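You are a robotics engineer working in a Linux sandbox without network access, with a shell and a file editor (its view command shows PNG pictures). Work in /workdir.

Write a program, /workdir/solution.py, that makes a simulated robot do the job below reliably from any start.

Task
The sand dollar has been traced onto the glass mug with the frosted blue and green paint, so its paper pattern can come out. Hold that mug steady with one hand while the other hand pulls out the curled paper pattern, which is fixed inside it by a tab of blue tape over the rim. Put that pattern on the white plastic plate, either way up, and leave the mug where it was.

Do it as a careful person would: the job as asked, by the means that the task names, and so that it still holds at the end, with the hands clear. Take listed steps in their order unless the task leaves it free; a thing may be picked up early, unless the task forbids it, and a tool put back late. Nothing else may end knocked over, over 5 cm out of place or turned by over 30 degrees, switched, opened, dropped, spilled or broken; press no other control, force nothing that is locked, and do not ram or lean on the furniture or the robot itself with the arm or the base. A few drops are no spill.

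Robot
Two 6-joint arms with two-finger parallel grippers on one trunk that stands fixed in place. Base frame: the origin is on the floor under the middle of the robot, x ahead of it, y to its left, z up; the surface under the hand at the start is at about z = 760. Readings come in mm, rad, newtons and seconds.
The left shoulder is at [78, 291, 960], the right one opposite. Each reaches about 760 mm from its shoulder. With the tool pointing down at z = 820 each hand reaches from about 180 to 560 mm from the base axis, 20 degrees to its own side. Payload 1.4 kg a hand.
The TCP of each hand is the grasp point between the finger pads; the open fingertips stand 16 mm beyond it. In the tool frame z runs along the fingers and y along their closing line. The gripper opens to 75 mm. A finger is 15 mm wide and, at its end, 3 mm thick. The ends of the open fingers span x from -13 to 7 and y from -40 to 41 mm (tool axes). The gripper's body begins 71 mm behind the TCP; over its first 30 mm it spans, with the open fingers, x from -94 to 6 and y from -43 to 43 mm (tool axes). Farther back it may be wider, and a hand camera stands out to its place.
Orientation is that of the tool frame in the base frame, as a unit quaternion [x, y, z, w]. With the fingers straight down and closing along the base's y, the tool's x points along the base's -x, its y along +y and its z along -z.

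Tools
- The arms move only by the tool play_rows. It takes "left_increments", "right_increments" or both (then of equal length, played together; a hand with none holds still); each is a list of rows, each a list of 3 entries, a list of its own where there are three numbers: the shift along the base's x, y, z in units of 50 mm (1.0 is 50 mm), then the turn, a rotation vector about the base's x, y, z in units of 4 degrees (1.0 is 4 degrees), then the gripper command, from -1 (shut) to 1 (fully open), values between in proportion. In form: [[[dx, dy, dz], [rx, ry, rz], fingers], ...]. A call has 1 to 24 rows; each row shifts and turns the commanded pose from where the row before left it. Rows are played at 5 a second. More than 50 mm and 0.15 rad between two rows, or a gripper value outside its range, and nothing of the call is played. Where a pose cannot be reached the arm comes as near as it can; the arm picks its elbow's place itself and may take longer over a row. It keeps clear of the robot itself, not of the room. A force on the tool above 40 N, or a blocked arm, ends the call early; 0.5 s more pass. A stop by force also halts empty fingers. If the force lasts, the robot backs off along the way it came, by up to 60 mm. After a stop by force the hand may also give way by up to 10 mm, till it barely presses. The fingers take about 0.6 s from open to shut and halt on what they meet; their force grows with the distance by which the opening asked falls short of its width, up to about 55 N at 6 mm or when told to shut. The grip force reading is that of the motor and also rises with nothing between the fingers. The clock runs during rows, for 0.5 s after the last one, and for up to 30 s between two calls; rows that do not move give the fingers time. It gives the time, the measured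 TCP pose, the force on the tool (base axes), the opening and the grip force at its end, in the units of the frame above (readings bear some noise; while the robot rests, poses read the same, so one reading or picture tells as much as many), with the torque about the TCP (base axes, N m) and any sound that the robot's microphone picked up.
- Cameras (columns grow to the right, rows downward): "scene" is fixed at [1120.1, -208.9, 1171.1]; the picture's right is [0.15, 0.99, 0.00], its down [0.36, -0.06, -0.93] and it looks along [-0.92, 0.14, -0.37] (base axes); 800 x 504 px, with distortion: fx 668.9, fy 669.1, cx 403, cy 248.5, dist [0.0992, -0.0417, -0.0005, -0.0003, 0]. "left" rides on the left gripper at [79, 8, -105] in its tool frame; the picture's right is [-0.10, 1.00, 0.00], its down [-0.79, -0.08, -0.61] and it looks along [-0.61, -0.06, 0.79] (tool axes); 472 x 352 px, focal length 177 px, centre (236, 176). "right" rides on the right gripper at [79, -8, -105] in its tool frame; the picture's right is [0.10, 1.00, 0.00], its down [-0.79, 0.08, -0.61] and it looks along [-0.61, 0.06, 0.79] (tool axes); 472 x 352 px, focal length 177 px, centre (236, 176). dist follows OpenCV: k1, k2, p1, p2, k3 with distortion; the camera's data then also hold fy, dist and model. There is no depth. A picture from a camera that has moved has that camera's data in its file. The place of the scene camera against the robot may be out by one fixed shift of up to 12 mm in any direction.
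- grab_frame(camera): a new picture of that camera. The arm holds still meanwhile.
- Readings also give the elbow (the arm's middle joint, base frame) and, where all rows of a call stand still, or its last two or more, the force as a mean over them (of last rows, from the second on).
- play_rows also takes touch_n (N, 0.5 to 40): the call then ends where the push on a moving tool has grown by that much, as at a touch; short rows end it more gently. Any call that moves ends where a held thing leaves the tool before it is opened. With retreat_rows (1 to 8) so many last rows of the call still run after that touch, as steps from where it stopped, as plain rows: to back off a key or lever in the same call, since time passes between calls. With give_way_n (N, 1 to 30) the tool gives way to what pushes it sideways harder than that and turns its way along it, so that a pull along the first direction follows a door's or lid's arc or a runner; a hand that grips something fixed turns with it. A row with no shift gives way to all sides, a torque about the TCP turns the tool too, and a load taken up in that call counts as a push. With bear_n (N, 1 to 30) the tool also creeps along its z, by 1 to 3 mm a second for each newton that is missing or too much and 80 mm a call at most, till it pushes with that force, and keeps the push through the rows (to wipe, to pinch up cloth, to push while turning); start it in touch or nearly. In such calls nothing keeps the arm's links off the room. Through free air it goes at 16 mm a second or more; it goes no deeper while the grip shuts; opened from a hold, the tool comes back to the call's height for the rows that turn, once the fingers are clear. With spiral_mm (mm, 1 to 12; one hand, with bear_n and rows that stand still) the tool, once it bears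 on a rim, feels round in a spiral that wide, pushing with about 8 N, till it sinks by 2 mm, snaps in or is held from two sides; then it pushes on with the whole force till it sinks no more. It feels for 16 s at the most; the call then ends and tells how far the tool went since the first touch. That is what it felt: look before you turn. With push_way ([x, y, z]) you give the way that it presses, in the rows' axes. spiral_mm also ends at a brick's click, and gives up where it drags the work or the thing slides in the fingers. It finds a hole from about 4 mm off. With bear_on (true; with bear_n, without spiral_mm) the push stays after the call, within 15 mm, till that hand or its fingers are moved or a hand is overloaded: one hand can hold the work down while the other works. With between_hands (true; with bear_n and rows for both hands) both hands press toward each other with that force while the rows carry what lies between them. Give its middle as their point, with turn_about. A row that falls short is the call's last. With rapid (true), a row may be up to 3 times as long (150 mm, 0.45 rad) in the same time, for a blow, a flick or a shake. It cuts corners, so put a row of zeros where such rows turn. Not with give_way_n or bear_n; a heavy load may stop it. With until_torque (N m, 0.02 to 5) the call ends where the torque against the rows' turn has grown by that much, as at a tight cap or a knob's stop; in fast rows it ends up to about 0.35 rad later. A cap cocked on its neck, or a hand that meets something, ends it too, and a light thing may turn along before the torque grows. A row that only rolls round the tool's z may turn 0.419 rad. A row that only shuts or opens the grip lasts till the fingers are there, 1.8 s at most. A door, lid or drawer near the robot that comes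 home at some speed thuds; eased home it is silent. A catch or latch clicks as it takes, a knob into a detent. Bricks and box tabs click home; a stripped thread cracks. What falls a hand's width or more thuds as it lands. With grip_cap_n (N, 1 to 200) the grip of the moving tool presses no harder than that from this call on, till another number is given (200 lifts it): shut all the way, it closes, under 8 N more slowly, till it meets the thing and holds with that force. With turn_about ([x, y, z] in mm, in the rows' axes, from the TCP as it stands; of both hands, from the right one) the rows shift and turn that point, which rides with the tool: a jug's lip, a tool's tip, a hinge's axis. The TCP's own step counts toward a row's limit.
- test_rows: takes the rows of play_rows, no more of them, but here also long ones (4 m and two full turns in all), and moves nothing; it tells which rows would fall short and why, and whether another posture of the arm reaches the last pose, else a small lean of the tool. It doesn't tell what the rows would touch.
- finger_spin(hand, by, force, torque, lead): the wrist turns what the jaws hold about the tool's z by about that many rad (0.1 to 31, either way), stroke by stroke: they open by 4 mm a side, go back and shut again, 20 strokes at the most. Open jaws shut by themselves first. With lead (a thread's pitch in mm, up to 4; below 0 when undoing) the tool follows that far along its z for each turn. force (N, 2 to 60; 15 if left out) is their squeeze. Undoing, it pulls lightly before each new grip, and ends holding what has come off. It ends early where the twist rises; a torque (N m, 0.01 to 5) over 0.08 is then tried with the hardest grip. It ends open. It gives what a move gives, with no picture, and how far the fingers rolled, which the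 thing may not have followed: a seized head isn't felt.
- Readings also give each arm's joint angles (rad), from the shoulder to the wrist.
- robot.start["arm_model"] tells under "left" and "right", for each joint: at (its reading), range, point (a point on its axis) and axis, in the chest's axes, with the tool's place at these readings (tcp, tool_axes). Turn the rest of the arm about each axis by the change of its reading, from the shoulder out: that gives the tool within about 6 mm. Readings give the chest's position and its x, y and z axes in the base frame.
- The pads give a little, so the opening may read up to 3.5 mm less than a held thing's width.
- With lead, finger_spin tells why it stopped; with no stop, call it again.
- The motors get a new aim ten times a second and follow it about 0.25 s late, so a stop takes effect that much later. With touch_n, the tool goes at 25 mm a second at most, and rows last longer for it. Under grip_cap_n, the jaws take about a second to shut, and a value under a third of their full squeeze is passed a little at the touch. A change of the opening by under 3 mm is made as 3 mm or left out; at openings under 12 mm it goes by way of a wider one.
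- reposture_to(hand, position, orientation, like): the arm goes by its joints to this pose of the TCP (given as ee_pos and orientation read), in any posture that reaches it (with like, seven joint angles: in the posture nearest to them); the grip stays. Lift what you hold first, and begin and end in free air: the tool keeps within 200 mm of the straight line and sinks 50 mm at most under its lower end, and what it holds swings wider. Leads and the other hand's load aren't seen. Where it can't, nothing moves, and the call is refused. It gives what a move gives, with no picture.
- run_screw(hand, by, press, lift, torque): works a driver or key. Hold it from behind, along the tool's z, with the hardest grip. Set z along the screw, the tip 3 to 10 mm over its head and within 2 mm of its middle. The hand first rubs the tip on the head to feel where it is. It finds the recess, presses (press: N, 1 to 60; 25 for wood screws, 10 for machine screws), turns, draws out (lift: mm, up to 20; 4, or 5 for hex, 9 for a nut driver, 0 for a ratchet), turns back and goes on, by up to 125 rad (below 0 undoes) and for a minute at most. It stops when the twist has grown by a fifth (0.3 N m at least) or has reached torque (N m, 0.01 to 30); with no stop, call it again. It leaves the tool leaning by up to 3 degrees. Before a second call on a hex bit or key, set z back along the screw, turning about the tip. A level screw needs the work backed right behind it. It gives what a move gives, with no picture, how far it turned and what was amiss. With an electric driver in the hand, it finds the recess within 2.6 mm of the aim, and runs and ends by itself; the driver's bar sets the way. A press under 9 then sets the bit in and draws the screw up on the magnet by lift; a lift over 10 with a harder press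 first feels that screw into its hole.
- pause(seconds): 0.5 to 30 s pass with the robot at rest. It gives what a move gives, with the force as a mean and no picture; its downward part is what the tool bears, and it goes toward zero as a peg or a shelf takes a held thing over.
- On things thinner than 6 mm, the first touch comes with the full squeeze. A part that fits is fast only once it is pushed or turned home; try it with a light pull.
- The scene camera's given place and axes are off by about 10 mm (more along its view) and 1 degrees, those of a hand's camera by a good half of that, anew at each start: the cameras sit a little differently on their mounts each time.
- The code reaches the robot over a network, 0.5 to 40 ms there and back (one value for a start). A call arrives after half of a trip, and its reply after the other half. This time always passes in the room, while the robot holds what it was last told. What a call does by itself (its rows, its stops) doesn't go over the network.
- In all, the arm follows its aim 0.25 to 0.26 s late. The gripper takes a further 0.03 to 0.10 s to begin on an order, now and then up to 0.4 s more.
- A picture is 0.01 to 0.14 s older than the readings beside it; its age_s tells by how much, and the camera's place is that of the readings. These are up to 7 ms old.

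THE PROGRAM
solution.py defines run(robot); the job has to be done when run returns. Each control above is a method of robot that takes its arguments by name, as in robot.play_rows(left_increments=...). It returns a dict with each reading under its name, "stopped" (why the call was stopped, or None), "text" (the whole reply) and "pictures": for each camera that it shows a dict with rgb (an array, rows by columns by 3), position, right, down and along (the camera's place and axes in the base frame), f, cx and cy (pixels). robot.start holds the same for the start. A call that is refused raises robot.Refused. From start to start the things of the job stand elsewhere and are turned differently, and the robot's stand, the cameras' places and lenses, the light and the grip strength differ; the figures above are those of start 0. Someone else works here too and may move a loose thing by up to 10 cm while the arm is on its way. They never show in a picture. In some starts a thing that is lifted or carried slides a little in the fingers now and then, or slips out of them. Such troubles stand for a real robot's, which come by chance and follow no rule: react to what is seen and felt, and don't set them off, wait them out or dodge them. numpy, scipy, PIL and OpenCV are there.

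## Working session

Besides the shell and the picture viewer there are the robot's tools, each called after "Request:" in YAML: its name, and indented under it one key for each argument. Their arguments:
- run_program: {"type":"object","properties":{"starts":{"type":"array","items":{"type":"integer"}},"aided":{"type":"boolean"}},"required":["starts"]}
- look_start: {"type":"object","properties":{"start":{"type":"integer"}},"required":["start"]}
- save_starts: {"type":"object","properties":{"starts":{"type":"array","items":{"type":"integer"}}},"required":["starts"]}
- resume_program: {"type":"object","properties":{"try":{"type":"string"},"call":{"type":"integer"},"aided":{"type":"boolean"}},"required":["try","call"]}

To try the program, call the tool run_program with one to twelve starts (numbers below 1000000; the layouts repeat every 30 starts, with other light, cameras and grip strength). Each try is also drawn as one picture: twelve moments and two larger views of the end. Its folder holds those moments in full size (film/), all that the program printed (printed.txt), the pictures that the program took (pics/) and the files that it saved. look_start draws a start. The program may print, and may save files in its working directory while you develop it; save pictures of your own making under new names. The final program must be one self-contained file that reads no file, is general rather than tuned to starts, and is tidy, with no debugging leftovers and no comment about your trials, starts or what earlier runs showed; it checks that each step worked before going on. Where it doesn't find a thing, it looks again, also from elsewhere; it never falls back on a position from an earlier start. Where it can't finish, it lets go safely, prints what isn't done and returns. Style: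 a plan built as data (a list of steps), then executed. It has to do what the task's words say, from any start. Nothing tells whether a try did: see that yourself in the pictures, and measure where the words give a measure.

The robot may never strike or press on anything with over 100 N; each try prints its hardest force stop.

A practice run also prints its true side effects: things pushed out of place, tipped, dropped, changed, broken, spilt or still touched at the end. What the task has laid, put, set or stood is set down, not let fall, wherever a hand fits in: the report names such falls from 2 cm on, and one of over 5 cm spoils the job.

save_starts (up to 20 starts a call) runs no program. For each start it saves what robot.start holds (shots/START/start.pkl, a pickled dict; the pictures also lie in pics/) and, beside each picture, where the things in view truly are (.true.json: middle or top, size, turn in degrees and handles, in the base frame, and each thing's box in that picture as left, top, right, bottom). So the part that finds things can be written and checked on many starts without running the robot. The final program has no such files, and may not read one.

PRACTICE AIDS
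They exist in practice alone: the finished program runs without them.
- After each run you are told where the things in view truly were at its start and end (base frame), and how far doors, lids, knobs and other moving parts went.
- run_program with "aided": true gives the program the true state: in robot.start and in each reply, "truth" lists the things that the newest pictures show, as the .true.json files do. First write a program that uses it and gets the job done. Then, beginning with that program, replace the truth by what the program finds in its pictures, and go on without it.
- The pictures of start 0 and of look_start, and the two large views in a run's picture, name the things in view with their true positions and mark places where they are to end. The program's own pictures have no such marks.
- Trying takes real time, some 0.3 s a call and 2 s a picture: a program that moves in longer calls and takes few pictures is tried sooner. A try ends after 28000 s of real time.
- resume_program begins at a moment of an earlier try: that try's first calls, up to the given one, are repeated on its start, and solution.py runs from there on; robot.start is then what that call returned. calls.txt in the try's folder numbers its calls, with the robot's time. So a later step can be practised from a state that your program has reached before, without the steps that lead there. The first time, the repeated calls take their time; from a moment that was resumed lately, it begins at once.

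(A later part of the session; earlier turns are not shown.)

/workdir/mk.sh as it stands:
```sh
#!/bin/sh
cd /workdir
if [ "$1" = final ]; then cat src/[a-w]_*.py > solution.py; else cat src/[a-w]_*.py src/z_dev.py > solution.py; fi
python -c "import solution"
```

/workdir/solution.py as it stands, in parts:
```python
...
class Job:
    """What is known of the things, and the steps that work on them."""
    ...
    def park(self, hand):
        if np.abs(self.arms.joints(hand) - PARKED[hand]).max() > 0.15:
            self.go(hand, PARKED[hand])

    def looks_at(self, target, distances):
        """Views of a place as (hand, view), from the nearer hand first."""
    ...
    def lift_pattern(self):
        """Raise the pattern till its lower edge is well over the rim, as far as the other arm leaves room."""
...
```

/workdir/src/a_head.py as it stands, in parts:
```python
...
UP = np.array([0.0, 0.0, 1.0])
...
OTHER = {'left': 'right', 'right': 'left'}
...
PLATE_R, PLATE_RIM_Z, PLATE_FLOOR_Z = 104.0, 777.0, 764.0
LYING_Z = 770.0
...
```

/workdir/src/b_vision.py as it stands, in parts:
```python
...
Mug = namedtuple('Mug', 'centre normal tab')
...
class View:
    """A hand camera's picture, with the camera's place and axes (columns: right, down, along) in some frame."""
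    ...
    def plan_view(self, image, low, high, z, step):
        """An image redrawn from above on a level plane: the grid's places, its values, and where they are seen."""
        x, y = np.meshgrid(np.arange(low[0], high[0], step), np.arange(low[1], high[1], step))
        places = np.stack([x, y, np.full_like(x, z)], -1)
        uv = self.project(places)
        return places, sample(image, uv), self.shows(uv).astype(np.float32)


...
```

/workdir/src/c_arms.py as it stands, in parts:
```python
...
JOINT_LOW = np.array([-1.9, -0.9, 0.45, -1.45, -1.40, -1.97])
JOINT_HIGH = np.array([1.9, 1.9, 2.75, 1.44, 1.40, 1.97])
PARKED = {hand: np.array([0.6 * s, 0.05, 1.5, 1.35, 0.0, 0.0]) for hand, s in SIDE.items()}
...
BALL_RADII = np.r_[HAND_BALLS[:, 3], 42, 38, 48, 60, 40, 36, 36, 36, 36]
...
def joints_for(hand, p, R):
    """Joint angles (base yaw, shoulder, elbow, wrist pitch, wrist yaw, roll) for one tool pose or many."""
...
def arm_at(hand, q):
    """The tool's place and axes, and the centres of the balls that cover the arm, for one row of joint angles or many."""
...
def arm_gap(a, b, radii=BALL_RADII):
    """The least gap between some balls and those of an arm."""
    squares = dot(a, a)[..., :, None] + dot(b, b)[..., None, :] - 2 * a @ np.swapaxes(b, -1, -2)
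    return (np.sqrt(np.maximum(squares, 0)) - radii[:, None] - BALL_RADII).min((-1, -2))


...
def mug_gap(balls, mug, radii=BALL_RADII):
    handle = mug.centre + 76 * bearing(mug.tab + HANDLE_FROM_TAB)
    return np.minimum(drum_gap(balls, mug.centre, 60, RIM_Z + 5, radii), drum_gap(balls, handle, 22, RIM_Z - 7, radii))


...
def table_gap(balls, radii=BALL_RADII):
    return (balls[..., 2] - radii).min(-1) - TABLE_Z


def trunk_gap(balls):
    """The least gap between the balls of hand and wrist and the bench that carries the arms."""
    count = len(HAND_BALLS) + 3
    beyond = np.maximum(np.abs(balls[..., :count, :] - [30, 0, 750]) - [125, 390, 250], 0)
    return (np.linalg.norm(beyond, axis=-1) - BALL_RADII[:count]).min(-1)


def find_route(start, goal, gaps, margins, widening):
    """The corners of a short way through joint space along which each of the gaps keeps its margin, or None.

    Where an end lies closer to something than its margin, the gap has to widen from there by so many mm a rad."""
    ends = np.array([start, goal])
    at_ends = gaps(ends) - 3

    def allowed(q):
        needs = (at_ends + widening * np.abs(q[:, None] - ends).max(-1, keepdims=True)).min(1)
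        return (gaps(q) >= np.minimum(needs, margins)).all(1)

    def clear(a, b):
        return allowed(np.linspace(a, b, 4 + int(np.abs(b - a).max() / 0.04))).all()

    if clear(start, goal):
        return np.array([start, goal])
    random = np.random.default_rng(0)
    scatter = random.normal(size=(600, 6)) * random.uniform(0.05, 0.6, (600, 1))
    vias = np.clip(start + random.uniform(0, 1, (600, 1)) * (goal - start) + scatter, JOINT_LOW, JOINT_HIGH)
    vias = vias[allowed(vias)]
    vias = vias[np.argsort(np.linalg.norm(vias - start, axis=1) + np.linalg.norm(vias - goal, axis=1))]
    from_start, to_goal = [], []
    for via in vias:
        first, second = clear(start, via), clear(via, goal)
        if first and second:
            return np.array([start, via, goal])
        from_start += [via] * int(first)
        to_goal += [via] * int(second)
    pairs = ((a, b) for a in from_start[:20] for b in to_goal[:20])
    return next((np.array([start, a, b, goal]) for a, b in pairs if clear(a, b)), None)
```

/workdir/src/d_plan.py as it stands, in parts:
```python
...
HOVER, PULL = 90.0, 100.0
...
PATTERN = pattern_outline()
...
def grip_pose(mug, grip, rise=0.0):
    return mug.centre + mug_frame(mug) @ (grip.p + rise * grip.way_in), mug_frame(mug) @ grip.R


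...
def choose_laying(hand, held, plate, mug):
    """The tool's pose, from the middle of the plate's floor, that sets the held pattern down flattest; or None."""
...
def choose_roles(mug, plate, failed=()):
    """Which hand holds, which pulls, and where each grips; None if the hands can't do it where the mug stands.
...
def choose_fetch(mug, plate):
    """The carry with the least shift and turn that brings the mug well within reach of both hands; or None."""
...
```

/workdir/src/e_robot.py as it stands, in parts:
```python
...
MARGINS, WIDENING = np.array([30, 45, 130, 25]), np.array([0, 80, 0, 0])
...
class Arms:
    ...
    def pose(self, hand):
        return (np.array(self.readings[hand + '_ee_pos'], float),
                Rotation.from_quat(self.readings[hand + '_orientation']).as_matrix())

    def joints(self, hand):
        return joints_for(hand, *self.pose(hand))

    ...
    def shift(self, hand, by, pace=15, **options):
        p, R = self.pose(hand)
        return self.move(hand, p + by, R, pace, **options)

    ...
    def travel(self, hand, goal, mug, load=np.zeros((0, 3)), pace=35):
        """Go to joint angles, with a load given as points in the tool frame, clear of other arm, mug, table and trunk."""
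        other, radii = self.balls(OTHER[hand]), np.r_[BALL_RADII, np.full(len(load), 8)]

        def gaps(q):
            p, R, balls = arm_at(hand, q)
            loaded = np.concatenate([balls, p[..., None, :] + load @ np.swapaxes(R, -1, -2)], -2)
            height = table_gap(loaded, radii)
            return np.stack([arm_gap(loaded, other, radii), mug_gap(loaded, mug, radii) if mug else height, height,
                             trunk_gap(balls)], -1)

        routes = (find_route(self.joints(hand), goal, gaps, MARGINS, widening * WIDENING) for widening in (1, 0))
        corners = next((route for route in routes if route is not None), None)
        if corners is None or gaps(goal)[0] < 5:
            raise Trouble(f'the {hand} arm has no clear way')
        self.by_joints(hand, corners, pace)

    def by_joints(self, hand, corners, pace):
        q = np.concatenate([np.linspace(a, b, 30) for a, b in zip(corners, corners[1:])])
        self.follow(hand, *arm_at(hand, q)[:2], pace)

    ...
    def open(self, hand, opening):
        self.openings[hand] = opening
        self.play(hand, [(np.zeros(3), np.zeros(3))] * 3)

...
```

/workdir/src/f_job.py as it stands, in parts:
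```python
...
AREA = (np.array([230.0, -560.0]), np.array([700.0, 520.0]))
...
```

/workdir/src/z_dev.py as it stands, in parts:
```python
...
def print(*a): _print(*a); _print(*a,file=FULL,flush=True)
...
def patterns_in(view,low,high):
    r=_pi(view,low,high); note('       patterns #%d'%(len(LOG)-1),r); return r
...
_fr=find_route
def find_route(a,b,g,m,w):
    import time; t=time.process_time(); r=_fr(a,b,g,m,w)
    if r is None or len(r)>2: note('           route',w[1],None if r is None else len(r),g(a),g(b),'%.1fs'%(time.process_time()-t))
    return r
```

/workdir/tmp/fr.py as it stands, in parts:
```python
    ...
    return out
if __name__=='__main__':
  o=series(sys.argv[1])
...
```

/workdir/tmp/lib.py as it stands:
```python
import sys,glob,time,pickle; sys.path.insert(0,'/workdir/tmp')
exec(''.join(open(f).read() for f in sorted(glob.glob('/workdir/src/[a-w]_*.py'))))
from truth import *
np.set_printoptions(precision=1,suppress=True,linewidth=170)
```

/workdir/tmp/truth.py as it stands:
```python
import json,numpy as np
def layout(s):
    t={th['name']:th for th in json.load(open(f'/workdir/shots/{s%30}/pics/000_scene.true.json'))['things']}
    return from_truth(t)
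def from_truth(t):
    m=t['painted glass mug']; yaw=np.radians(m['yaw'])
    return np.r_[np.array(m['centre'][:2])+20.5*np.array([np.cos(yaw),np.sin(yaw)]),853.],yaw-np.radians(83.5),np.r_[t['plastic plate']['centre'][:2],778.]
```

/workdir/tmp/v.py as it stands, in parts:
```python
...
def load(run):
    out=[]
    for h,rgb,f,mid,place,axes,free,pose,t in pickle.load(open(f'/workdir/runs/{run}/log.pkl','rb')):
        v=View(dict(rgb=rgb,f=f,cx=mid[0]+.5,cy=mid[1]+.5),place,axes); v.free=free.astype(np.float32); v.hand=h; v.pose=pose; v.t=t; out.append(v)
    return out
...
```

```bash
cd /workdir && cat runs/018_start10/full.txt | cut -c1-190; cat runs/018_start27/full.txt | cut -c1-190 | sed -n 8,60p
```

```text
t0 find the plate
    t0 plate left [457.2 -58.5 777. ]
           t3 joints right 2 at [423.  -81.8 944.4] miss [ 0.6 -1.8 -0.2]
    t3 plate right [474.7 -61.6 777. ]
t3 find the mug
    t3 mug left (array([466.7, 274.7]), 326, True)
           t7 joints left 2 at [458.5 273.6 963.4] miss [ 1.4 -0.2 -0.3]
    t7 mug left (array([469. , 281.8]), 326, True)
t7 have the mug within reach of both hands
roles left 12.6 (354, 18) (184, 62) 
t7 hold the mug
           t10 joints left 2 at [ 299.7  466.2 1045.2] miss [-1.   1.5  0.3]
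           t13 joints right 2 at [389.7 255.5 935.5] miss [-2.4 -1.1 -3.3]
       rim #6 [3.2 7.9 2.9] [-1.  -0.1] sup 0.42 h 67 2
           t17 move right [403.6 280.7 912.5] miss [-0.6  1.6  0.9] [ 0.4 -0.   0.2] q [104  95 107   3   2  -2] [-1.8, -4.7, 0.5]
       rim #7 [-2.9 -4.9  2.5] [-0.4  0.6] sup 0.53 h 37 7
           t21 move right [409.7 290.9 890.8] miss [ 1.3 -2.4 -1.1] [-0.3 -0.2 -0.2] q [103 104  97   5   1  -2] [-5.2, -7.6, 0.3]
           t22 move right [422.2 312.2 853.6] miss [-1.7  2.4  1.3] [0.3 0.1 0.4] q [104 126  69  11   2  -2] [-4.7, -8.8, 0.6]
           t23 move right [422.2 312.2 853.6] miss [ 2.5 -0.4 -0.1] [ 0.1 -0.2 -0.4] q [103 126  69  11   1  -2] [4.0, 6.9, -1.4]
    t27 shut right 6.5 26.6 [425.1 311.8 853.9]
t27 pull the pattern out
           route 80 3 [159.9 242.8 268.1 123.2] [ 34.9  75.5 173.5 268.5] 0.2s
           t30 joints left 3 at [510.2 244.8 949.3] miss [-2.  -0.4 -0.8]
       rim #9 [-1.   3.2  0.7] [-1.  -1.6] sup 0.65 h 171 2
           t33 move left [511.3 248.3 922.6] miss [ 1.4 -1.8 -1.4] [-0.2 -0.2 -0.1] q [ -15   68  113  118   31 -113] [5.1, -0.8, 1.1]
       rim #10 [ 0.  -0.3 -0.2] [-1.3 -1.9] sup 0.48 h 140 1
           t36 move left [512.5 249.7 890.4] miss [1.  0.9 1.5] [ 0.1 -0.3 -0.2] q [ -14   68  124  107   33 -114] [1.3, 0.1, 1.2]
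       rim #11 [-1.3  1.3  2.6] [ 0.6 -4. ] sup 0.38 h 110 1
           t40 move left [512.7 252.6 860.4] miss [-0.9  0.1 -1. ] [0.2 0.  0.1] q [ -15   75  126  104   36 -117] [-1.0, 0.4, 1.4]
    t43 shut left 10.4 26.8 [512.  252.2 859. ]
    t44 left [509.4 252.3 872.9] [-1.2, 0.7, -2.8] 9.7 ['heard: pop']
           t44 move left [512.2 251.  877. ] miss [-2.8  1.3 -4.1] [ 0.3  1.  -0.1] q [ -15   75  121  110   36 -118] [-1.2, 0.7, -2.8]
           t46 move left [509.  251.1 904.1] miss [-0.1 -0.3  1.9] [-0.   0.1 -0.1] q [ -16   71  114  120   36 -118] [-1.2, 0.6, -2.6]
           t47 move left [507.6 250.2 931.1] miss [0.9 0.3 1.6] [-0.  -0.2  0. ] q [ -16   71  104  130   36 -118] [-0.9, 0.5, -1.5]
           t49 move left [507.9 248.3 959. ] miss [0.3 0.3 1.2] [-0.  -0.4  0.1] q [ -16   72   91  141   36 -119] [-9.7, 2.6, -4.8]
           t50 joints left 2 at [508.5 247.8 980.2] miss [ 0.7 -0.9  1.2]
t50 let go of the mug
           t53 move right [396.6 265.6 934.3] miss [-0.1  0.6 -3.6] [-0.1  0.2  0. ] q [104  86 114   6   0  -2] [4.6, 5.6, 0.0]
t53 lay the pattern on the plate
           route 80 None [ 31.9  60.7 124.8 117.9] [491.8 621.5 268.2 122.7] 1.4s
           route 0 None [ 31.9  60.7 124.8 117.9] [491.8 621.5 268.2 122.7] 1.0s
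Couldn't lay the pattern on the plate: the right arm has no clear way
t53 find the plate
           route 80 3 [ 31.9  60.7 124.8 117.9] [168.9 326.9 219.4 115.8] 0.1s
           t59 joints right 3 at [ 386.6 -113.7  998. ] miss [-1.3 -0.5  2.4]
    t59 plate right [472.3 -62.  777. ]
           t61 joints right 2 at [436.2 -82.7 946.5] miss [-0.8 -0.   1.9]
    t61 plate right [474.7 -60.7 777. ]
t61 find the mug
           route 80 3 [128.5  39.9 137.9 273.6] [248.6  71.1 168.9 156.3] 0.0s
           t65 joints left 3 at [ 409.9  286.5 1015.2] miss [1.  0.6 2.6]
    t65 mug left (array([467.9, 282.7]), 326, False)
           t68 joints left 2 at [458.7 283.3 961.7] miss [ 0.3  1.8 -2. ]
    t68 mug left (array([468.1, 282.1]), 326, False)
t68 lay the pattern on the plate
           t73 joints right 2 at [ 300.  -464.8 1045.9] miss [-0.7 -0.1  1. ]
           t74 joints left 2 at [461.8 282.3 980.2] miss [ 3.4 -0.8  1.2]
           route 80 3 [502.   38.4 136.4 180.6] [208.7 230.2  79.  108.5] 0.1s
           t79 joints left 3 at [430.6 -63.7 887.1] miss [-3.3 -0.9 -0.5]
           t81 move left [430.6 -70.8 852. ] miss [ 0.1 -1.4 -0.9] [ 0.1 -0.2 -0.4] q [-107  105  108   71   87   66] [-2.9, 7.4, 1.5]
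       fit_plate [-1.3 -0.6 -0.9] [-1.  0.] sup 0.77 h 150
           t82 move left [429.8 -71.6 816. ] miss [-0.2 -1.   1.5] [-0.2  0.1 -0. ] q [-107  111  109   64   86   64] [0.7, 0.2, 1.0]
           t86 move left [418.  -74.9 827.2] miss [-1.8  3.2 -8.5] [ 1.5  1.  -0. ] q [-109  110  109   70   88   61] [3.4, -6.4, -3.3]
           t88 move left [390.8 -82.1 838.7] miss [-0.5  1.4  2. ] [ 0.3  0.5 -0.1] q [-114  105  110   78   89   53] [2.7, -6.0, -2.1]
           t90 move left [390.3 -80.7 905.7] miss [-0.6 -1.1  1.4] [-0.2 -0.2  0.5] q [-115   98   97   99   89   51] [0.9, 0.4, -2.5]
t90 see that the pattern lies on the plate
           t95 joints left 2 at [ 300.2  462.1 1050.3] miss [-0.5 -2.6  5.4]
           t98 joints right 2 at [451.1 -74.8 918.8] miss [-0.5 -1.4  0.5]
       patterns #18 [Lying(disc=array([469.5, -55.6, 770. ]), tab=array([435.9, -70.8, 770. ]))]
t98 take the hands clear
           t102 joints right 2 at [ 300.3 -465.7 1045.1] miss [-0.4 -1.   0.2]
Done.
    t7 mug left (array([494.7, 224.4]), 148, True)
t7 have the mug within reach of both hands
roles right 8.3 (8, 54) (223, -10) 
t7 hold the mug
           t12 joints right 2 at [ 299.2 -464.  1044. ] miss [-1.5  0.7 -0.9]
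           t16 joints left 2 at [547.6 235.1 943. ] miss [-1.  -0.   0.9]
       rim #6 [-6.4 -1.3 -0.4] [3.  0.3] sup 0.74 h 205 1
           t19 move left [545.1 234.8 910.8] miss [ 0.3  0.3 -0.5] [-0.   0.1 -0.1] q [   1   85   94  135  -17 -190] [-10.4, -1.3, -1.6]
       rim #7 [ 1.3  0.2 -0.1] [3.1 0.5] sup 0.71 h 172 0
           t22 move left [545.2 235.1 885.6] miss [-0.   0.1  0.2] [ 0.  -0.2  0.1] q [   1   84  104  125  -17 -190] [0.8, -0.6, 2.1]
       rim #8 [ 1.5 -0.   0.2] [3.  0.7] sup 0.70 h 147 0
           t25 move left [544.8 234.5 849. ] miss [-0.9  0.7 -0.9] [0.  0.2 0.2] q [   1   87  115  112  -18 -190] [-3.2, 0.0, 0.9]
    t28 shut left 6.4 36.8 [541.3 233.8 846.2]
t28 pull the pattern out
           t34 joints right 2 at [416.6 204.6 945.8] miss [-1.3 -2.1 -1.5]
       rim #9 [-10.1   4.4   1.8] [ 1.8 -1.3] sup 0.53 h 86 -9
           t38 move right [417.7 233.6 923.4] miss [1.7 4.  3.4] [ 0.6 -0.8  0.5] q [100  89 102  28  -9  11] [-4.6, -8.7, -1.8]
       rim #10 [ 1.4 -0.9 -0.1] [ 1.7 -1.3] sup 0.56 h 64 -1
           t41 move right [429.1 246.2 891.2] miss [1.6 2.2 4.9] [ 0.6 -0.2 -0.5] q [ 99 100  94  26  -9  12] [-7.8, -10.7, 0.3]
           t42 move right [429.1 246.2 891.2] miss [1.9 1.7 2.9] [ 0.7 -0.2 -0.1] q [ 99 100  95  25  -9  11] [2.1, 4.2, 1.0]
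       rim #11 [ 3.7 -2.2  1.6] [ 1.7 -1.6] sup 0.38 h 31 -4
           t46 move right [442.3 256.6 862.9] miss [1.6 0.4 4.5] [ 0.4 -0.1  0.2] q [ 98 111  84  24  -7  10] [-11.0, -14.6, 0.4]
           t47 move right [442.3 256.6 862.9] miss [0.7 1.5 2.1] [ 0.2 -0.1 -0.1] q [ 98 112  82  25  -8  11] [-0.9, -2.5, 1.1]
    t50 right [445.5 256.6 862.7] [-3.7, -6.8, 0.6] 9.6 ['heard: pop']
    t50 shut right 9.6 31.5 [445.5 256.6 862.7]
           t51 move right [446.  256.1 880.7] miss [ -0.8  -2.4 -10.5] [-0.8  0.6  0.6] q [ 98 112  80  30  -8  10] [2.1, 1.2, -3.8]
           t53 move right [449.8 252.7 907.5] miss [-0.8  0.4  6.5] [ 0.1 -0.1  0. ] q [ 97 109  69  41  -8  10] [-1.6, -1.6, -2.0]
           t55 move right [452.1 250.7 934.4] miss [-1.  -0.1  5. ] [ 0.4 -0.1  0.4] q [ 96 110  58  51  -7   9] [-6.0, -5.8, -1.1]
           t58 move right [452.9 249.9 962.4] miss [-2.5 -1.4 -0.7] [-0.1  0.2  0. ] q [ 96 120  28  72  -7  10] [0.8, -0.3, -1.3]
t58 let go of the mug
           t61 move left [546.1 236.1 926. ] miss [ 2.6 -0.7 -2.1] [ 0.4 -0.6 -0. ] q [   2   89   82  144  -19 -189] [-8.5, -1.1, -2.2]
t61 lay the pattern on the plate
           route 80 3 [ 31.   48.8 146.1 322.7] [180.6 286.7 268.2 122.7] 0.0s
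           t64 joints left 3 at [ 300.2  465.4 1048.9] miss [-0.5  0.7  4. ]
           t65 joints right 2 at [450.8 247.4 978.5] miss [ 0.6 -0.6 -4.2]
           route 80 3 [182.2  38.4 136.4 176.5] [501.5 247.3  81.  146.4] 0.1s
           t70 joints right 3 at [ 468.4 -155.5  887.6] miss [-3.1  1.5  9.2]
           t72 move right [ 472.5 -149.6  837. ] miss [-1.2  0.7  6.3] [ 0.3 -0.7 -0.3] q [  5  52 228 -51  62 116] [-0.4, 0.7, 2.1]
           t73 move right [ 472.5 -149.6  837. ] miss [0.3 1.  1.1] [ 0.2 -0.   0.1] q [  5  54 226 -50  62 115] [0.9, -0.1, 1.7]
       fit_plate [ 2.  -2.6 -2.2] [ 2.6 -2.4] sup 0.40 h 110
           t75 move right [ 473.4 -151.1  799.4] miss [-0.5  0.1  0.1] [-0.2 -0.  -0.3] q [  5  68 226 -63  62 115] [-3.0, 0.3, 3.1]
           t79 move right [ 465.2 -159.4  810.7] miss [-0.8 -1.1  1.4] [-0.1  0.2 -0.2] q [  2  62 229 -58  65 113] [2.5, 1.4, -2.0]
           t80 move right [ 446.  -179.7  822.6] miss [-0.9  0.   1.1] [-0.1 -0.  -0.2] q [ -4  53 237 -55  69 108] [2.7, 0.3, -2.5]
           t82 move right [ 445.1 -179.7  888.7] miss [-1.5 -0.3  0.8] [ 0.  -0.3  0.3] q [ -4  29 234 -27  70 107] [0.0, 0.5, -2.3]
t82 see that the pattern lies on the plate
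           route 80 3 [506.7 330.1 104.9 127.1] [450.2 267.7 141.5 150.4] 0.0s
           t85 joints right 3 at [ 427.6 -135.2  921. ] miss [-0.9  0.6  2.7]
       patterns #14 [Lying(disc=array([ 437.6, -104. ,  770. ]), tab=array([ 456.1, -141.8,  770. ]))]
t85 take the hands clear
           t89 joints right 2 at [ 299.1 -466.7 1045.3] miss [-1.6 -2.   0.4]
Done.
```

```bash
cd /workdir/tmp && cat > cases.py <<'E'
from lib import *
rng=np.random.default_rng(1); cases=[]
for rep in range(4):
  for s in range(30):
    if s in (12,17,20) and rep>1: continue
    c,tab,plate=layout(s); c=c+np.r_[rng.normal(size=2)*14,0]; tab+=rng.normal()*0.1
    mug=Mug(c,UP,tab); r=choose_roles(mug,plate)
    if not r or r.cost>14:
        f=choose_fetch(mug,plate)
        if not f: print(s,'none'); continue
        mug=f.target; r=choose_roles(mug,plate)
    n=lambda: rng.normal(size=3)*5
    J=lambda h,g,rise,up=0: joints_for(h,grip_pose(mug,g,rise)[0]+up*UP+n(),grip_pose(mug,g,rise)[1])
    held=(PATTERN-r.pinch.p)@r.pinch.R; l=choose_laying(r.puller,held,plate,mug); none=held[:0]
    floor=np.r_[plate[:2],PLATE_FLOOR_Z]
    cases+=[(s,'hold',r.holder,PARKED[r.holder],J(r.holder,r.hold,HOVER),PARKED[r.puller],mug,none),
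            (s,'pinch',r.puller,PARKED[r.puller],J(r.puller,r.pinch,HOVER),J(r.holder,r.hold,0),mug,none),
            (s,'park',r.holder,J(r.holder,r.hold,80),PARKED[r.holder],J(r.puller,r.pinch,0,118),mug,none),
            (s,'lay',r.puller,J(r.puller,r.pinch,0,118),joints_for(r.puller,floor+l.p+80*UP,l.R),PARKED[r.holder],mug,held)]
pickle.dump([c[:6]+(tuple(c[6]),c[7]) for c in cases],open('cases.pkl','wb'))
E
python3 cases.py
cat > rt.py <<'E'
from lib import *
from collections import Counter
cases=pickle.load(open('cases.pkl','rb')); C=Counter(); T=[]; L=[]
for s,name,hand,a,b,o,mug,load in cases:
    mug=Mug(*mug); other,radii=arm_at(OTHER[hand],o)[2],np.r_[BALL_RADII,np.full(len(load),8)]
    def gaps(q):
        p,R,balls=arm_at(hand,q); loaded=np.concatenate([balls,p[...,None,:]+load@np.swapaxes(R,-1,-2)],-2); height=table_gap(loaded,radii)
        return np.stack([arm_gap(loaded,other,radii),mug_gap(loaded,mug,radii),height,trunk_gap(balls)],-1)
    t=time.time(); r=find_route(a,b,gaps,MARGINS,WIDENING); T.append(time.time()-t)
    C[name,None if r is None else len(r)]+=1
    if r is None: print(s,name,hand,gaps(a),gaps(b),'%.1f'%T[-1])
    else: L.append(np.linalg.norm(np.diff(r,axis=0),axis=1).sum()/np.linalg.norm(a-b))
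print(sorted(C.items(),key=str),'max t %.1f'%max(T),'detour',np.round(np.percentile(L,[50,90,99,100]),2).tolist())
E
python3 rt.py
```

```text
10 park right [ 39.1  55.3 118.8 113.1] [491.9 616.3 268.2 122.7] 0.8
10 park right [ 34.7  56.5 120.  102.1] [508.8 626.2 268.2 122.7] 0.8
[(('hold', 2), 114), (('lay', 3), 114), (('park', 2), 104), (('park', 3), 8), (('park', None), 2), (('pinch', 2), 110), (('pinch', 3), 4)] max t 0.8 detour [1.0, 1.03, 1.06, 1.09]
```

```bash
cd /workdir && python3 - <<'E'
s=open('src/c_arms.py').read()
a=s.index('    random = np.random.default_rng(0)')
s=s[:a]+'''    random = np.random.default_rng(0)
    scatter = random.normal(size=(900, 6)) * random.uniform(0.05, 0.7, (900, 1))
    vias = np.clip(start + random.uniform(0, 1, (900, 1)) * (goal - start) + scatter, JOINT_LOW, JOINT_HIGH)
    vias = vias[allowed(vias)]
    trees = [[start]], [[goal]]  # the ways found so far from either end
    for via in vias[np.argsort(np.linalg.norm(vias[:, None] - ends, axis=-1).sum(1))]:
        links = []
        for ways in trees:
            nearest = sorted(ways[1:], key=lambda way: np.linalg.norm(way[-1] - via))[:2]
            links.append(next((way + [via] for way in ways[:1] + nearest if clear(way[-1], via)), None))
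            ways += filter(None, links[-1:])
        if all(links):
            return np.array(links[0] + links[1][-2::-1])
    return None
'''
s=s.replace("return np.array([start, goal])\n    random","return ends\n    random")
open('src/c_arms.py','w').write(s)
E
cd tmp; python3 rt.py
```

```text
10 park right [ 34.7  56.5 120.  102.1] [508.8 626.2 268.2 122.7] 2.9
[(('hold', 2), 114), (('lay', 10), 2), (('lay', 3), 46), (('lay', 4), 38), (('lay', 5), 16), (('lay', 6), 4), (('lay', 7), 3), (('lay', 8), 4), (('lay', 9), 1), (('park', 2), 104), (('park', 3), 5), (('park', 4), 4), (('park', None), 1), (('pinch', 2), 110), (('pinch', 3), 3), (('pinch', 4), 1)] max t 2.9 detour [1.0, 1.06, 1.22, 1.55]
```

```bash
cd /workdir/tmp && cat > rt2.py <<'E'
from lib import *
cases=pickle.load(open('cases.pkl','rb')); k=0
for s,name,hand,a,b,o,mug,load in cases:
  if (s,name) in ((10,'park'),(0,'lay'),(27,'lay')) and k<4:
    k+=1
    mug=Mug(*mug); other,radii=arm_at(OTHER[hand],o)[2],np.r_[BALL_RADII,np.full(len(load),8)]
    def gaps(q):
        p,R,balls=arm_at(hand,q); loaded=np.concatenate([balls,p[...,None,:]+load@np.swapaxes(R,-1,-2)],-2); height=table_gap(loaded,radii)
        return np.stack([arm_gap(loaded,other,radii),mug_gap(loaded,mug,radii),height,trunk_gap(balls)],-1)
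    print(s,name,np.round(a,2).tolist(),np.round(b,2).tolist(),np.round(o,2).tolist()); print(np.round(gaps(np.linspace(a,b,24)).T).astype(int))
E
python3 rt2.py
```

```text
0 lay [-0.2, 0.45, 1.34, 1.4, -0.2, -1.34] [-0.84, 0.7, 1.71, -0.25, -0.17, -1.19] [-0.6, 0.05, 1.5, 1.35, 0.0, 0.0]
[[435 430 424 418 410 402 393 385 376 367 359 350 342 333 324 316 307 299 290 282 274 266 259 251]
 [ 35  26  19  11   4  -2  -2  12  28  42  53  56  60  60  60  64  70  78  88  99 111 123 136 148]
 [133 124 117 109 102  96  90  85  81  77  74  71  69  67  66  66  66  66  67  69  71  73  76  79]
 [216 220 216 212 208 204 200 196 191 187 182 178 173 168 162 156 149 142 135 127 118 109 100  90]]
10 park [1.03, 0.82, 1.24, -0.0, -0.01, 0.01] [-0.6, 0.05, 1.5, 1.35, 0.0, 0.0] [-0.18, 0.76, 0.76, 1.48, 0.28, -1.08]
[[ 39  12 -16 -21   2  35  73 112 149 186 222 256 289 320 350 378 405 430 453 475 488 490 492 492]
 [ 55  60  66  84 115 152 192 233 274 314 352 390 424 454 484 512 538 563 586 605 609 612 614 616]
 [119 129 139 149 160 170 181 187 191 196 201 206 211 216 222 227 232 237 242 247 252 258 263 268]
 [113 140 165 188 209 228 239 244 246 245 241 235 227 217 206 194 181 167 155 143 133 126 123 123]]
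27 lay [-0.06, 0.66, 0.99, 1.42, 0.08, -0.89] [-0.85, 0.55, 2.14, -0.62, -0.17, 1.92] [-0.6, 0.05, 1.5, 1.35, 0.0, 0.0]
[[511 504 498 491 485 479 473 467 460 455 449 443 438 432 427 418 406 394 383 372 359 344 326 310]
 [ 21  11   1  -9 -18 -22  -6   7  14  21  36  52  43  34  30  29  33  43  57  74  94 117 140 164]
 [119 109  99  89  80  71  62  54  47  39  31  24  19  15  12  12  14  17  23  31  40  51  64  79]
 [242 231 221 214 209 208 209 213 219 226 235 243 230 216 202 188 173 158 143 127 112  97  82  67]]
0 lay [-0.18, 0.45, 1.3, 1.44, -0.09, -1.1] [-0.93, 0.65, 1.79, -0.29, 0.12, -1.39] [-0.6, 0.05, 1.5, 1.35, 0.0, 0.0]
[[445 440 434 425 416 407 398 389 380 370 360 350 340 330 320 309 298 287 276 265 254 242 231 220]
 [ 36  26  17   9   1  -6 -11   5  22  37  47  56  62  70  71  74  81  89  99 110 122 134 146 159]
 [134 124 115 107  99  92  85  80  75  70  67  64  62  60  59  59  59  60  62  64  67  71  75  79]
 [200 197 195 193 191 189 187 185 183 181 178 175 171 166 160 154 147 139 130 121 110  99  88  75]]
```

```bash
cd /workdir && python3 - <<'E'
s=open('src/c_arms.py').read()
a=s.index('    random = np.random.default_rng(0)')
s=s[:a]+'''    random = np.random.default_rng(0)
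    scatter = random.normal(size=(500, 6)) * random.uniform(0.05, 0.6, (500, 1))
    vias = [start + random.uniform(0, 1, (500, 1)) * (goal - start) + scatter]
    for p, R in zip(*arm_at(hand, ends)[:2]):
        vias.append(joints_for(hand, p + random.normal(size=(120, 3)) * 90, np.array([R] * 120)))
    vias = np.clip(np.concatenate(vias), JOINT_LOW, JOINT_HIGH)
    vias = vias[allowed(vias)]
    from_start, to_goal = [], []
    for via in vias[np.argsort(np.linalg.norm(vias[:, None] - ends, axis=-1).sum(1))]:
        first, second = clear(start, via), clear(via, goal)
        if first and second:
            return np.array([start, via, goal])
        from_start += [via] * int(first)
        to_goal += [via] * int(second)
    pairs = ((a, b) for a in from_start[::len(from_start) // 20 + 1] for b in to_goal[::len(to_goal) // 20 + 1])
    return next((np.array([start, a, b, goal]) for a, b in pairs if clear(a, b)), None)
'''
s=s.replace("def find_route(start, goal,","def find_route(hand, start, goal,")
open('src/c_arms.py','w').write(s)
s=open('src/e_robot.py').read()
s=s.replace("routes = (find_route(self.joints(hand), goal, gaps, MARGINS, widening * WIDENING) for widening in (1, 0))","routes = (find_route(hand, self.joints(hand), goal, gaps, share * MARGINS, share ** 2 * WIDENING) for share in (1, 0.55))")
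open('src/e_robot.py','w').write(s)
s=open('src/z_dev.py').read()
s=s.replace("def find_route(a,b,g,m,w):","def find_route(h,a,b,g,m,w):").replace("r=_fr(a,b,g,m,w)","r=_fr(h,a,b,g,m,w)")
open('src/z_dev.py','w').write(s)
E
cd tmp; sed -i 's/find_route(a,b,/find_route(hand,a,b,/' rt.py; python3 rt.py
```

```text
[(('hold', 2), 114), (('lay', 3), 114), (('park', 2), 104), (('park', 3), 9), (('park', 4), 1), (('pinch', 2), 110), (('pinch', 3), 4)] max t 1.2 detour [1.0, 1.05, 1.11, 1.54]
```

```bash
cd /workdir && python3 - <<'E'
def sub(path, old, new):
    s=open(path).read(); assert s.count(old)==1,(path,old,s.count(old)); open(path,'w').write(s.replace(old,new))
sub('src/e_robot.py',"routes = (find_route(hand, self.joints(hand), goal, gaps, share * MARGINS, share ** 2 * WIDENING) for share in (1, 0.55))",
 "routes = (find_route(hand, self.joints(hand), goal, gaps, *needs) for needs in ((MARGINS, WIDENING), (0.55 * MARGINS, 0)))")
sub('src/z_dev.py',"w[1],None","w,None")
E
cat > tmp/drop1.py <<'E'

# ---- experiment: let the pattern go on the way and look
_lay=Job.lay_pattern
def _drop(job):
    arms,hand=job.arms,job.carrier
    job.park(OTHER[hand]); job.lift_pattern()
    rng=np.random.default_rng(int(abs(arms.pose(hand)[0]).sum()*10))
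    laying=choose_laying(hand,job.held,job.plate,job.mug); floor=np.r_[job.plate[:2],PLATE_FLOOR_Z]
    goal=joints_for(hand,floor+laying.p+190*UP,laying.R); q=arms.joints(hand); share=rng.uniform(0.3,0.6)
    arms.by_joints(hand,[q,q+share*(goal-q)],20)
    arms.open(hand,40); arms.shift(hand,30*UP); at=arms.pose(hand)[0]; print('dropped at',at,share)
    job.carrier=None
    for d in (300,200):
        for h,v in itertools.islice(job.looks_at(np.r_[at[:2],780],(d,d+60)),1):
            print(patterns_in(v,at[:2]-120,at[:2]+120))
    raise SystemExit
PLAN=[s._replace(action=_drop) if s.name.startswith('lay') else s for s in PLAN]
_run2=run
def run(robot):
    try: _run2(robot)
    except SystemExit: pass
E
./mk.sh; cat tmp/drop1.py >> solution.py
```

```text
(no output)
```

Request:
run_program:
  starts: [0,4,8,11,16,22,24,28]

```text
start 0: the program ran to its end; ended at 65 s after 41 calls; force stops 0; side effects: pattern was dropped, not set down; taped pattern was let fall 15 cm into its place; picture: runs/019_start0/film.png
truly, at the start (base frame, mm): painted glass mug middle [465.0, 138.0, 807.0], turned -123.0 degrees; taped pattern middle [412.0, 130.0, 822.0], turned -123.0 degrees; plastic plate middle [413.0, -216.0, 769.0], turned -47.0 degrees
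truly, at the end (base frame, mm): painted glass mug middle [465.0, 139.0, 807.0], turned -123.0 degrees; taped pattern middle [429.0, 14.0, 770.0], turned -81.0 degrees; plastic plate middle [413.0, -216.0, 769.0], turned -47.0 degrees; upturned paint cap middle [795.0, 121.0, 768.0], turned -70.0 degrees; soft-grip round brush middle [799.0, 2.0, 764.0], turned 22.0 degrees; soft-grip flat brush middle [800.0, 15.0, 765.0], turned 18.0 degrees; paper towel middle [812.0, -17.0, 761.0], its own corners [[681.0, 11.0, 761.0], [737.0, -128.0, 761.0], [943.0, -45.0, 761.0], [888.0, 93.0, 761.0]], 100% lying open; stirring stick middle [620.0, -500.0, 761.0], turned -84.0 degrees; blue-stained cup middle [813.0, -127.0, 820.0], turned -90.0 degrees; masking tape roll middle [741.0, 309.0, 772.0], turned -65.0 degrees
truly, parts that move: grey bottle flip lid turns from 0 (shut) to 150 (open) degrees: -0 at the start, -0 to -0 on the way, -0 at the end
roles left 6.2 (4, -6) (164, 38) 
dropped at [447.   34.6 982.4] 0.35712157697264196
[Lying(disc=array([429.5,  16.6, 770. ]), tab=array([394.6,  22.1, 770. ]))]
[Lying(disc=array([431.9,  16.1, 770. ]), tab=array([396.7,  21.4, 770. ]))]

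start 4: the program ran to its end; ended at 64 s after 40 calls; force stops 0; side effects: pattern was dropped, not set down; taped pattern was let fall 15 cm into its place; picture: runs/019_start4/film.png
truly, at the start (base frame, mm): painted glass mug middle [431.0, 29.0, 807.0], turned 35.0 degrees; taped pattern middle [483.0, 17.0, 822.0], turned 35.0 degrees; plastic plate middle [408.0, -276.0, 769.0], turned 106.0 degrees; mixing cup middle [620.0, -385.0, 780.0], turned -90.0 degrees
truly, at the end (base frame, mm): painted glass mug middle [429.0, 30.0, 807.0], turned 34.0 degrees; taped pattern middle [492.0, -150.0, 770.0], turned 19.0 degrees; plastic plate middle [408.0, -276.0, 769.0], turned 106.0 degrees; mixing cup middle [620.0, -385.0, 780.0], turned -90.0 degrees; blue-stained cup middle [763.0, -127.0, 820.0], turned -90.0 degrees; paper towel middle [762.0, -17.0, 761.0], its own corners [[631.0, 11.0, 761.0], [687.0, -128.0, 761.0], [893.0, -45.0, 761.0], [838.0, 93.0, 761.0]], 100% lying open; soft-grip round brush middle [749.0, 2.0, 764.0], turned 22.0 degrees; soft-grip flat brush middle [750.0, 15.0, 765.0], turned 18.0 degrees; stirring stick middle [570.0, -500.0, 761.0], turned -84.0 degrees; detail brush middle [827.0, -82.0, 764.0], turned 93.0 degrees; ochre-stained cup middle [872.0, -183.0, 828.0], turned -90.0 degrees; upturned paint cap middle [745.0, 121.0, 768.0], turned -70.0 degrees; nozzle cap middle [875.0, -98.0, 772.0], turned 36.0 degrees
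truly, parts that move: grey bottle flip lid turns from 0 (shut) to 150 (open) degrees: -0 at the start, -0 to -0 on the way, -0 at the end; white bottle flip lid turns from 0 (shut) to 150 (open) degrees: -0 at the start, -0 to -0 on the way, -0 at the end
roles right 6.8 (352, 48) (192, -10) 
dropped at [ 488.6 -157.1  998.2] 0.37939919543563677
[Lying(disc=array([ 478.6, -144.7,  770. ]), tab=array([ 476.6, -180.8,  770. ]))]
[Lying(disc=array([ 480.7, -144.3,  770. ]), tab=array([ 478.8, -179.3,  770. ]))]

start 8: the program ran to its end; ended at 81 s after 45 calls; force stops 0; side effects: pattern was dropped, not set down; taped pattern was let fall 17 cm into its place; picture: runs/019_start8/film.png
truly, at the start (base frame, mm): painted glass mug middle [470.0, 76.0, 807.0], turned -114.0 degrees; taped pattern middle [419.0, 59.0, 822.0], turned -114.0 degrees; plastic plate middle [416.0, -342.0, 769.0], turned -9.0 degrees; mixing cup middle [670.0, -385.0, 780.0], turned -90.0 degrees; blank glass mug middle [663.0, 681.0, 807.0], turned 70.0 degrees; stirring stick middle [620.0, -500.0, 761.0], turned -84.0 degrees
truly, at the end (base frame, mm): painted glass mug middle [466.0, 82.0, 807.0], turned -117.0 degrees; taped pattern middle [520.0, -107.0, 765.0], turned -118.0 degrees; plastic plate middle [416.0, -342.0, 769.0], turned -9.0 degrees; mixing cup middle [670.0, -385.0, 780.0], turned -90.0 degrees; blue-stained cup middle [813.0, -127.0, 820.0], turned -90.0 degrees; soft-grip round brush middle [799.0, 2.0, 764.0], turned 22.0 degrees; paper towel middle [812.0, -17.0, 761.0], its own corners [[681.0, 11.0, 761.0], [737.0, -128.0, 761.0], [943.0, -45.0, 761.0], [888.0, 93.0, 761.0]], 100% lying open; soft-grip flat brush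 middle [800.0, 15.0, 765.0], turned 18.0 degrees; upturned paint cap middle [795.0, 121.0, 768.0], turned -70.0 degrees
truly, parts that move: grey bottle flip lid turns from 0 (shut) to 150 (open) degrees: -0 at the start, -0 to -0 on the way, -0 at the end
roles left 6.6 (3, -12) (165, 46) 
dropped at [462.8 -95.9 991.6] 0.4707868665009818
[Lying(disc=array([ 508. , -102.1,  770. ]), tab=array([ 548.4, -114.6,  770. ]))]
[Lying(disc=array([ 507. , -101.4,  770. ]), tab=array([ 547.7, -114.2,  770. ]))]

start 11: the program ran to its end; ended at 77 s after 42 calls; force stops 0; side effects: pattern was dropped, not set down; taped pattern was let fall 17 cm into its place; picture: runs/019_start11/film.png
truly, at the start (base frame, mm): painted glass mug middle [399.0, 65.0, 807.0], turned 109.0 degrees; taped pattern middle [425.0, 111.0, 822.0], turned 109.0 degrees; plastic plate middle [414.0, -302.0, 769.0], turned 70.0 degrees; mixing cup middle [620.0, -335.0, 780.0], turned -90.0 degrees
truly, at the end (base frame, mm): painted glass mug middle [398.0, 66.0, 807.0], turned 108.0 degrees; taped pattern middle [444.0, 7.0, 765.0], turned 78.0 degrees; plastic plate middle [414.0, -302.0, 769.0], turned 70.0 degrees; blue-stained cup middle [763.0, -77.0, 820.0], turned -90.0 degrees; soft-grip round brush middle [749.0, 52.0, 764.0], turned 22.0 degrees; paper towel middle [762.0, 33.0, 761.0], its own corners [[631.0, 61.0, 761.0], [687.0, -78.0, 761.0], [893.0, 5.0, 761.0], [838.0, 143.0, 761.0]], 100% lying open; soft-grip flat brush middle [750.0, 65.0, 765.0], turned 18.0 degrees; mixing cup middle [620.0, -335.0, 780.0], turned -90.0 degrees; upturned paint cap middle [745.0, 171.0, 768.0], turned -70.0 degrees; detail brush middle [827.0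, -32.0, 764.0], turned 93.0 degrees; ochre-stained cup middle [872.0, -133.0, 828.0], turned -90.0 degrees
truly, parts that move: grey bottle flip lid turns from 0 (shut) to 150 (open) degrees: -0 at the start, -0 to -0 on the way, -0 at the end
roles left 7.1 (6, 18) (158, 54) 
dropped at [ 469.1  -25.  1014.6] 0.3578817804704663
[Lying(disc=array([446. ,  16.3, 770. ]), tab=array([406.6,  10.7, 770. ]))]
[Lying(disc=array([447.4,  15.3, 770. ]), tab=array([408.3,   9.5, 770. ]))]

start 16: the program ran to its end; ended at 66 s after 41 calls; force stops 0; side effects: pattern was dropped, not set down; taped pattern was let fall 17 cm into its place; picture: runs/019_start16/film.png
truly, at the start (base frame, mm): painted glass mug middle [443.0, 95.0, 807.0], turned -146.0 degrees; taped pattern middle [391.0, 109.0, 822.0], turned -146.0 degrees; plastic plate middle [387.0, -164.0, 769.0], turned 24.0 degrees
truly, at the end (base frame, mm): painted glass mug middle [441.0, 95.0, 807.0], turned -143.0 degrees; taped pattern middle [431.0, -31.0, 766.0], turned 170.0 degrees; plastic plate middle [387.0, -164.0, 769.0], turned 24.0 degrees; stirring stick middle [570.0, -500.0, 761.0], turned -84.0 degrees; upturned paint cap middle [745.0, 121.0, 768.0], turned -70.0 degrees; soft-grip round brush middle [749.0, 2.0, 764.0], turned 22.0 degrees; soft-grip flat brush middle [750.0, 15.0, 765.0], turned 18.0 degrees; paper towel middle [762.0, -17.0, 761.0], its own corners [[631.0, 11.0, 761.0], [687.0, -128.0, 761.0], [893.0, -45.0, 761.0], [838.0, 93.0, 761.0]], 100% lying open; mixing cup middle [620.0, -385.0, 780.0], turned -90.0 degrees; blue-stained cup middle [763.0, -127.0, 820.0], turned -90.0 degrees; masking tape roll middle [691.0, 309.0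, 772.0], turned -65.0 degrees
truly, parts that move: grey bottle flip lid turns from 0 (shut) to 150 (open) degrees: -0 at the start, -0 to -0 on the way, -0 at the end
roles left 7.1 (4, 0) (179, 38) 
dropped at [ 387.4    4.4 1009.9] 0.5404477750589278
[Lying(disc=array([432.8, -39.9, 770. ]), tab=array([442.4, -89.9, 770. ]))]
[Lying(disc=array([431.1, -36.6, 770. ]), tab=array([440.9, -87.2, 770. ]))]

start 22: the program ran to its end; ended at 81 s after 45 calls; force stops 0; side effects: pattern was dropped, not set down; taped pattern was let fall 19 cm into its place; picture: runs/019_start22/film.png
truly, at the start (base frame, mm): painted glass mug middle [465.0, -10.0, 807.0], turned -71.0 degrees; taped pattern middle [439.0, -56.0, 822.0], turned -71.0 degrees; plastic plate middle [409.0, -374.0, 769.0], turned 33.0 degrees; masking tape roll middle [691.0, 309.0, 772.0], turned -65.0 degrees; mixing cup middle [620.0, -385.0, 780.0], turned -90.0 degrees; blank glass mug middle [613.0, 681.0, 807.0], turned 70.0 degrees; stirring stick middle [570.0, -500.0, 761.0], turned -84.0 degrees; primer cap middle [758.0, 272.0, 841.0], turned -6.0 degrees; primer bottle middle [758.0, 272.0, 803.0], turned -6.0 degrees
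truly, at the end (base frame, mm): painted glass mug middle [465.0, -9.0, 807.0], turned -70.0 degrees; taped pattern middle [464.0, -228.0, 770.0], turned -36.0 degrees; plastic plate middle [409.0, -374.0, 769.0], turned 33.0 degrees; mixing cup middle [620.0, -385.0, 780.0], turned -90.0 degrees; blue-stained cup middle [763.0, -127.0, 820.0], turned -90.0 degrees; stirring stick middle [570.0, -500.0, 761.0], turned -84.0 degrees; paper towel middle [762.0, -17.0, 761.0], its own corners [[631.0, 11.0, 761.0], [687.0, -128.0, 761.0], [893.0, -45.0, 761.0], [837.0, 93.0, 761.0]], 100% lying open; soft-grip round brush middle [749.0, 2.0, 764.0], turned 22.0 degrees; soft-grip flat brush middle [750.0, 15.0, 765.0], turned 18.0 degrees; detail brush middle [827.0, -82.0, 764.0], turned 93.0 degrees; ochre-stained cup middle [872.0, -183.0, 828.0], turned -90.0 degrees
truly, parts that move: grey bottle flip lid turns from 0 (shut) to 150 (open) degrees: -0 at the start, -0 to -0 on the way, -0 at the end; flow medium bottle flip lid turns from 0 (shut) to 150 (open) degrees: -0 at the start, -0 to -0 on the way, -0 at the end
roles left 8.2 (352, 54) (135, 30) 
dropped at [ 441.4 -185.  1021. ] 0.43108136323415924
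[Lying(disc=array([ 469.8, -226.1,  770. ]), tab=array([ 442.1, -248.4,  770. ]))]
[Lying(disc=array([ 472.1, -226. ,  770. ]), tab=array([ 444. , -248.9,  770. ]))]

start 24: the program ran to its end; ended at 67 s after 43 calls; force stops 0; side effects: pattern was dropped, not set down; taped pattern was let fall 17 cm into its place; picture: runs/019_start24/film.png
truly, at the start (base frame, mm): painted glass mug middle [384.0, 163.0, 807.0], turned -157.0 degrees; taped pattern middle [335.0, 186.0, 822.0], turned -157.0 degrees; plastic plate middle [352.0, -141.0, 769.0], turned 67.0 degrees; masking tape roll middle [691.0, 309.0, 772.0], turned -65.0 degrees; primer cap middle [758.0, 271.0, 841.0], turned -6.0 degrees; primer bottle middle [758.0, 271.0, 803.0], turned -6.0 degrees
truly, at the end (base frame, mm): painted glass mug middle [384.0, 163.0, 807.0], turned -157.0 degrees; taped pattern middle [405.0, 4.0, 765.0], turned -167.0 degrees; plastic plate middle [352.0, -141.0, 769.0], turned 67.0 degrees; stirring stick middle [570.0, -500.0, 761.0], turned -84.0 degrees; upturned paint cap middle [745.0, 121.0, 768.0], turned -70.0 degrees; paper towel middle [762.0, -17.0, 761.0], its own corners [[631.0, 11.0, 761.0], [687.0, -128.0, 761.0], [893.0, -45.0, 761.0], [838.0, 93.0, 761.0]], 100% lying open; blue-stained cup middle [763.0, -127.0, 820.0], turned -90.0 degrees; masking tape roll middle [691.0, 309.0, 772.0], turned -65.0 degrees; mixing cup middle [620.0, -385.0, 780.0], turned -90.0 degrees
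roles left 6.8 (4, 0) (179, 38) 
dropped at [ 387.2   53.1 1003.1] 0.4782910858153271
[Lying(disc=array([392.1,  13.3, 770. ]), tab=array([409.8, -25.3, 770. ]))]
[Lying(disc=array([393.5,  13. , 770. ]), tab=array([411.4, -24.7, 770. ]))]

start 28: the program ran to its end; ended at 74 s after 44 calls; force stops 0; side effects: pattern was dropped, not set down; taped pattern was let fall 15 cm into its place; picture: runs/019_start28/film.png
truly, at the start (base frame, mm): painted glass mug middle [423.0, 49.0, 807.0], turned -78.0 degrees; taped pattern middle [391.0, 6.0, 822.0], turned -78.0 degrees; plastic plate middle [463.0, -300.0, 769.0], turned 24.0 degrees; blank glass mug middle [663.0, 681.0, 807.0], turned 70.0 degrees; mixing cup middle [670.0, -385.0, 780.0], turned -90.0 degrees; masking tape roll middle [741.0, 309.0, 772.0], turned -65.0 degrees
truly, at the end (base frame, mm): painted glass mug middle [420.0, 44.0, 807.0], turned -76.0 degrees; taped pattern middle [440.0, -81.0, 765.0], turned 32.0 degrees; plastic plate middle [463.0, -300.0, 769.0], turned 24.0 degrees; mixing cup middle [670.0, -385.0, 780.0], turned -90.0 degrees; blue-stained cup middle [813.0, -127.0, 820.0], turned -90.0 degrees; soft-grip round brush middle [799.0, 2.0, 764.0], turned 22.0 degrees; paper towel middle [812.0, -17.0, 761.0], its own corners [[681.0, 11.0, 761.0], [737.0, -128.0, 761.0], [943.0, -45.0, 761.0], [888.0, 93.0, 761.0]], 100% lying open; soft-grip flat brush middle [800.0, 15.0, 765.0], turned 18.0 degrees
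roles right 6.2 (357, -12) (190, 46) 
dropped at [ 422.2 -114.1  971.9] 0.4258580190365785
[Lying(disc=array([446.1, -98.2, 770. ]), tab=array([413.9, -72.5, 770. ]))]
[Lying(disc=array([446.1, -95. , 770. ]), tab=array([413.9, -68.6, 770. ]))]
```

```bash
cd /workdir/tmp && cat > lv.py <<'E'
from lib import *
def load(run,i):
    h,rgb,f,mid,place,axes,free,pose,t=pickle.load(open(run+'/log.pkl','rb'))[i]
    v=View(dict(rgb=rgb,f=f,cx=mid[0]+.5,cy=mid[1]+.5),place,axes); v.free=free.astype(np.float32); return v
if __name__=='__main__':
  tiles=[]
  for run in sorted(glob.glob('/workdir/runs/019_*')):
    v=load(run,-1); l=patterns_in(v,*AREA); l=[x for x in l]; 
    import re
    m=re.findall(r'disc=array\(\[ *([-\d.]+), *([-\d.]+)',open(run+'/printed.txt').read())[-1]; c=np.array(m,float)
    ch=[v.plan_view(v.rgb[...,k],c-75,c+75,LYING_Z,0.4)[1] for k in range(3)]
    im=np.clip(np.dstack(ch)*1.2,0,255).astype(np.uint8)[::-1,:,::-1].copy(); cv2.putText(im,run[-7:],(5,15),0,0.5,(0,0,255)); tiles.append(im)
  cv2.imwrite('z.png',np.vstack([np.hstack(tiles[:4]),np.hstack(tiles[4:])]))
E
python3 lv.py
```

```text
Traceback (most recent call last):
  File "/workdir/tmp/lv.py", line 10, in <module>
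    m=re.findall(r'disc=array\(\[ *([-\d.]+), *([-\d.]+)',open(run+'/printed.txt').read())[-1]; c=np.array(m,float)
      ~~~~~~~~~~~~~~~~~~~~~~~~~~~~~~~~~~~~~~~~~~~~~~~~~~~~~~~~~~~~~~~~~~~~~~~~~~~~~~~~~~~~^^^^
IndexError: list index out of range
```

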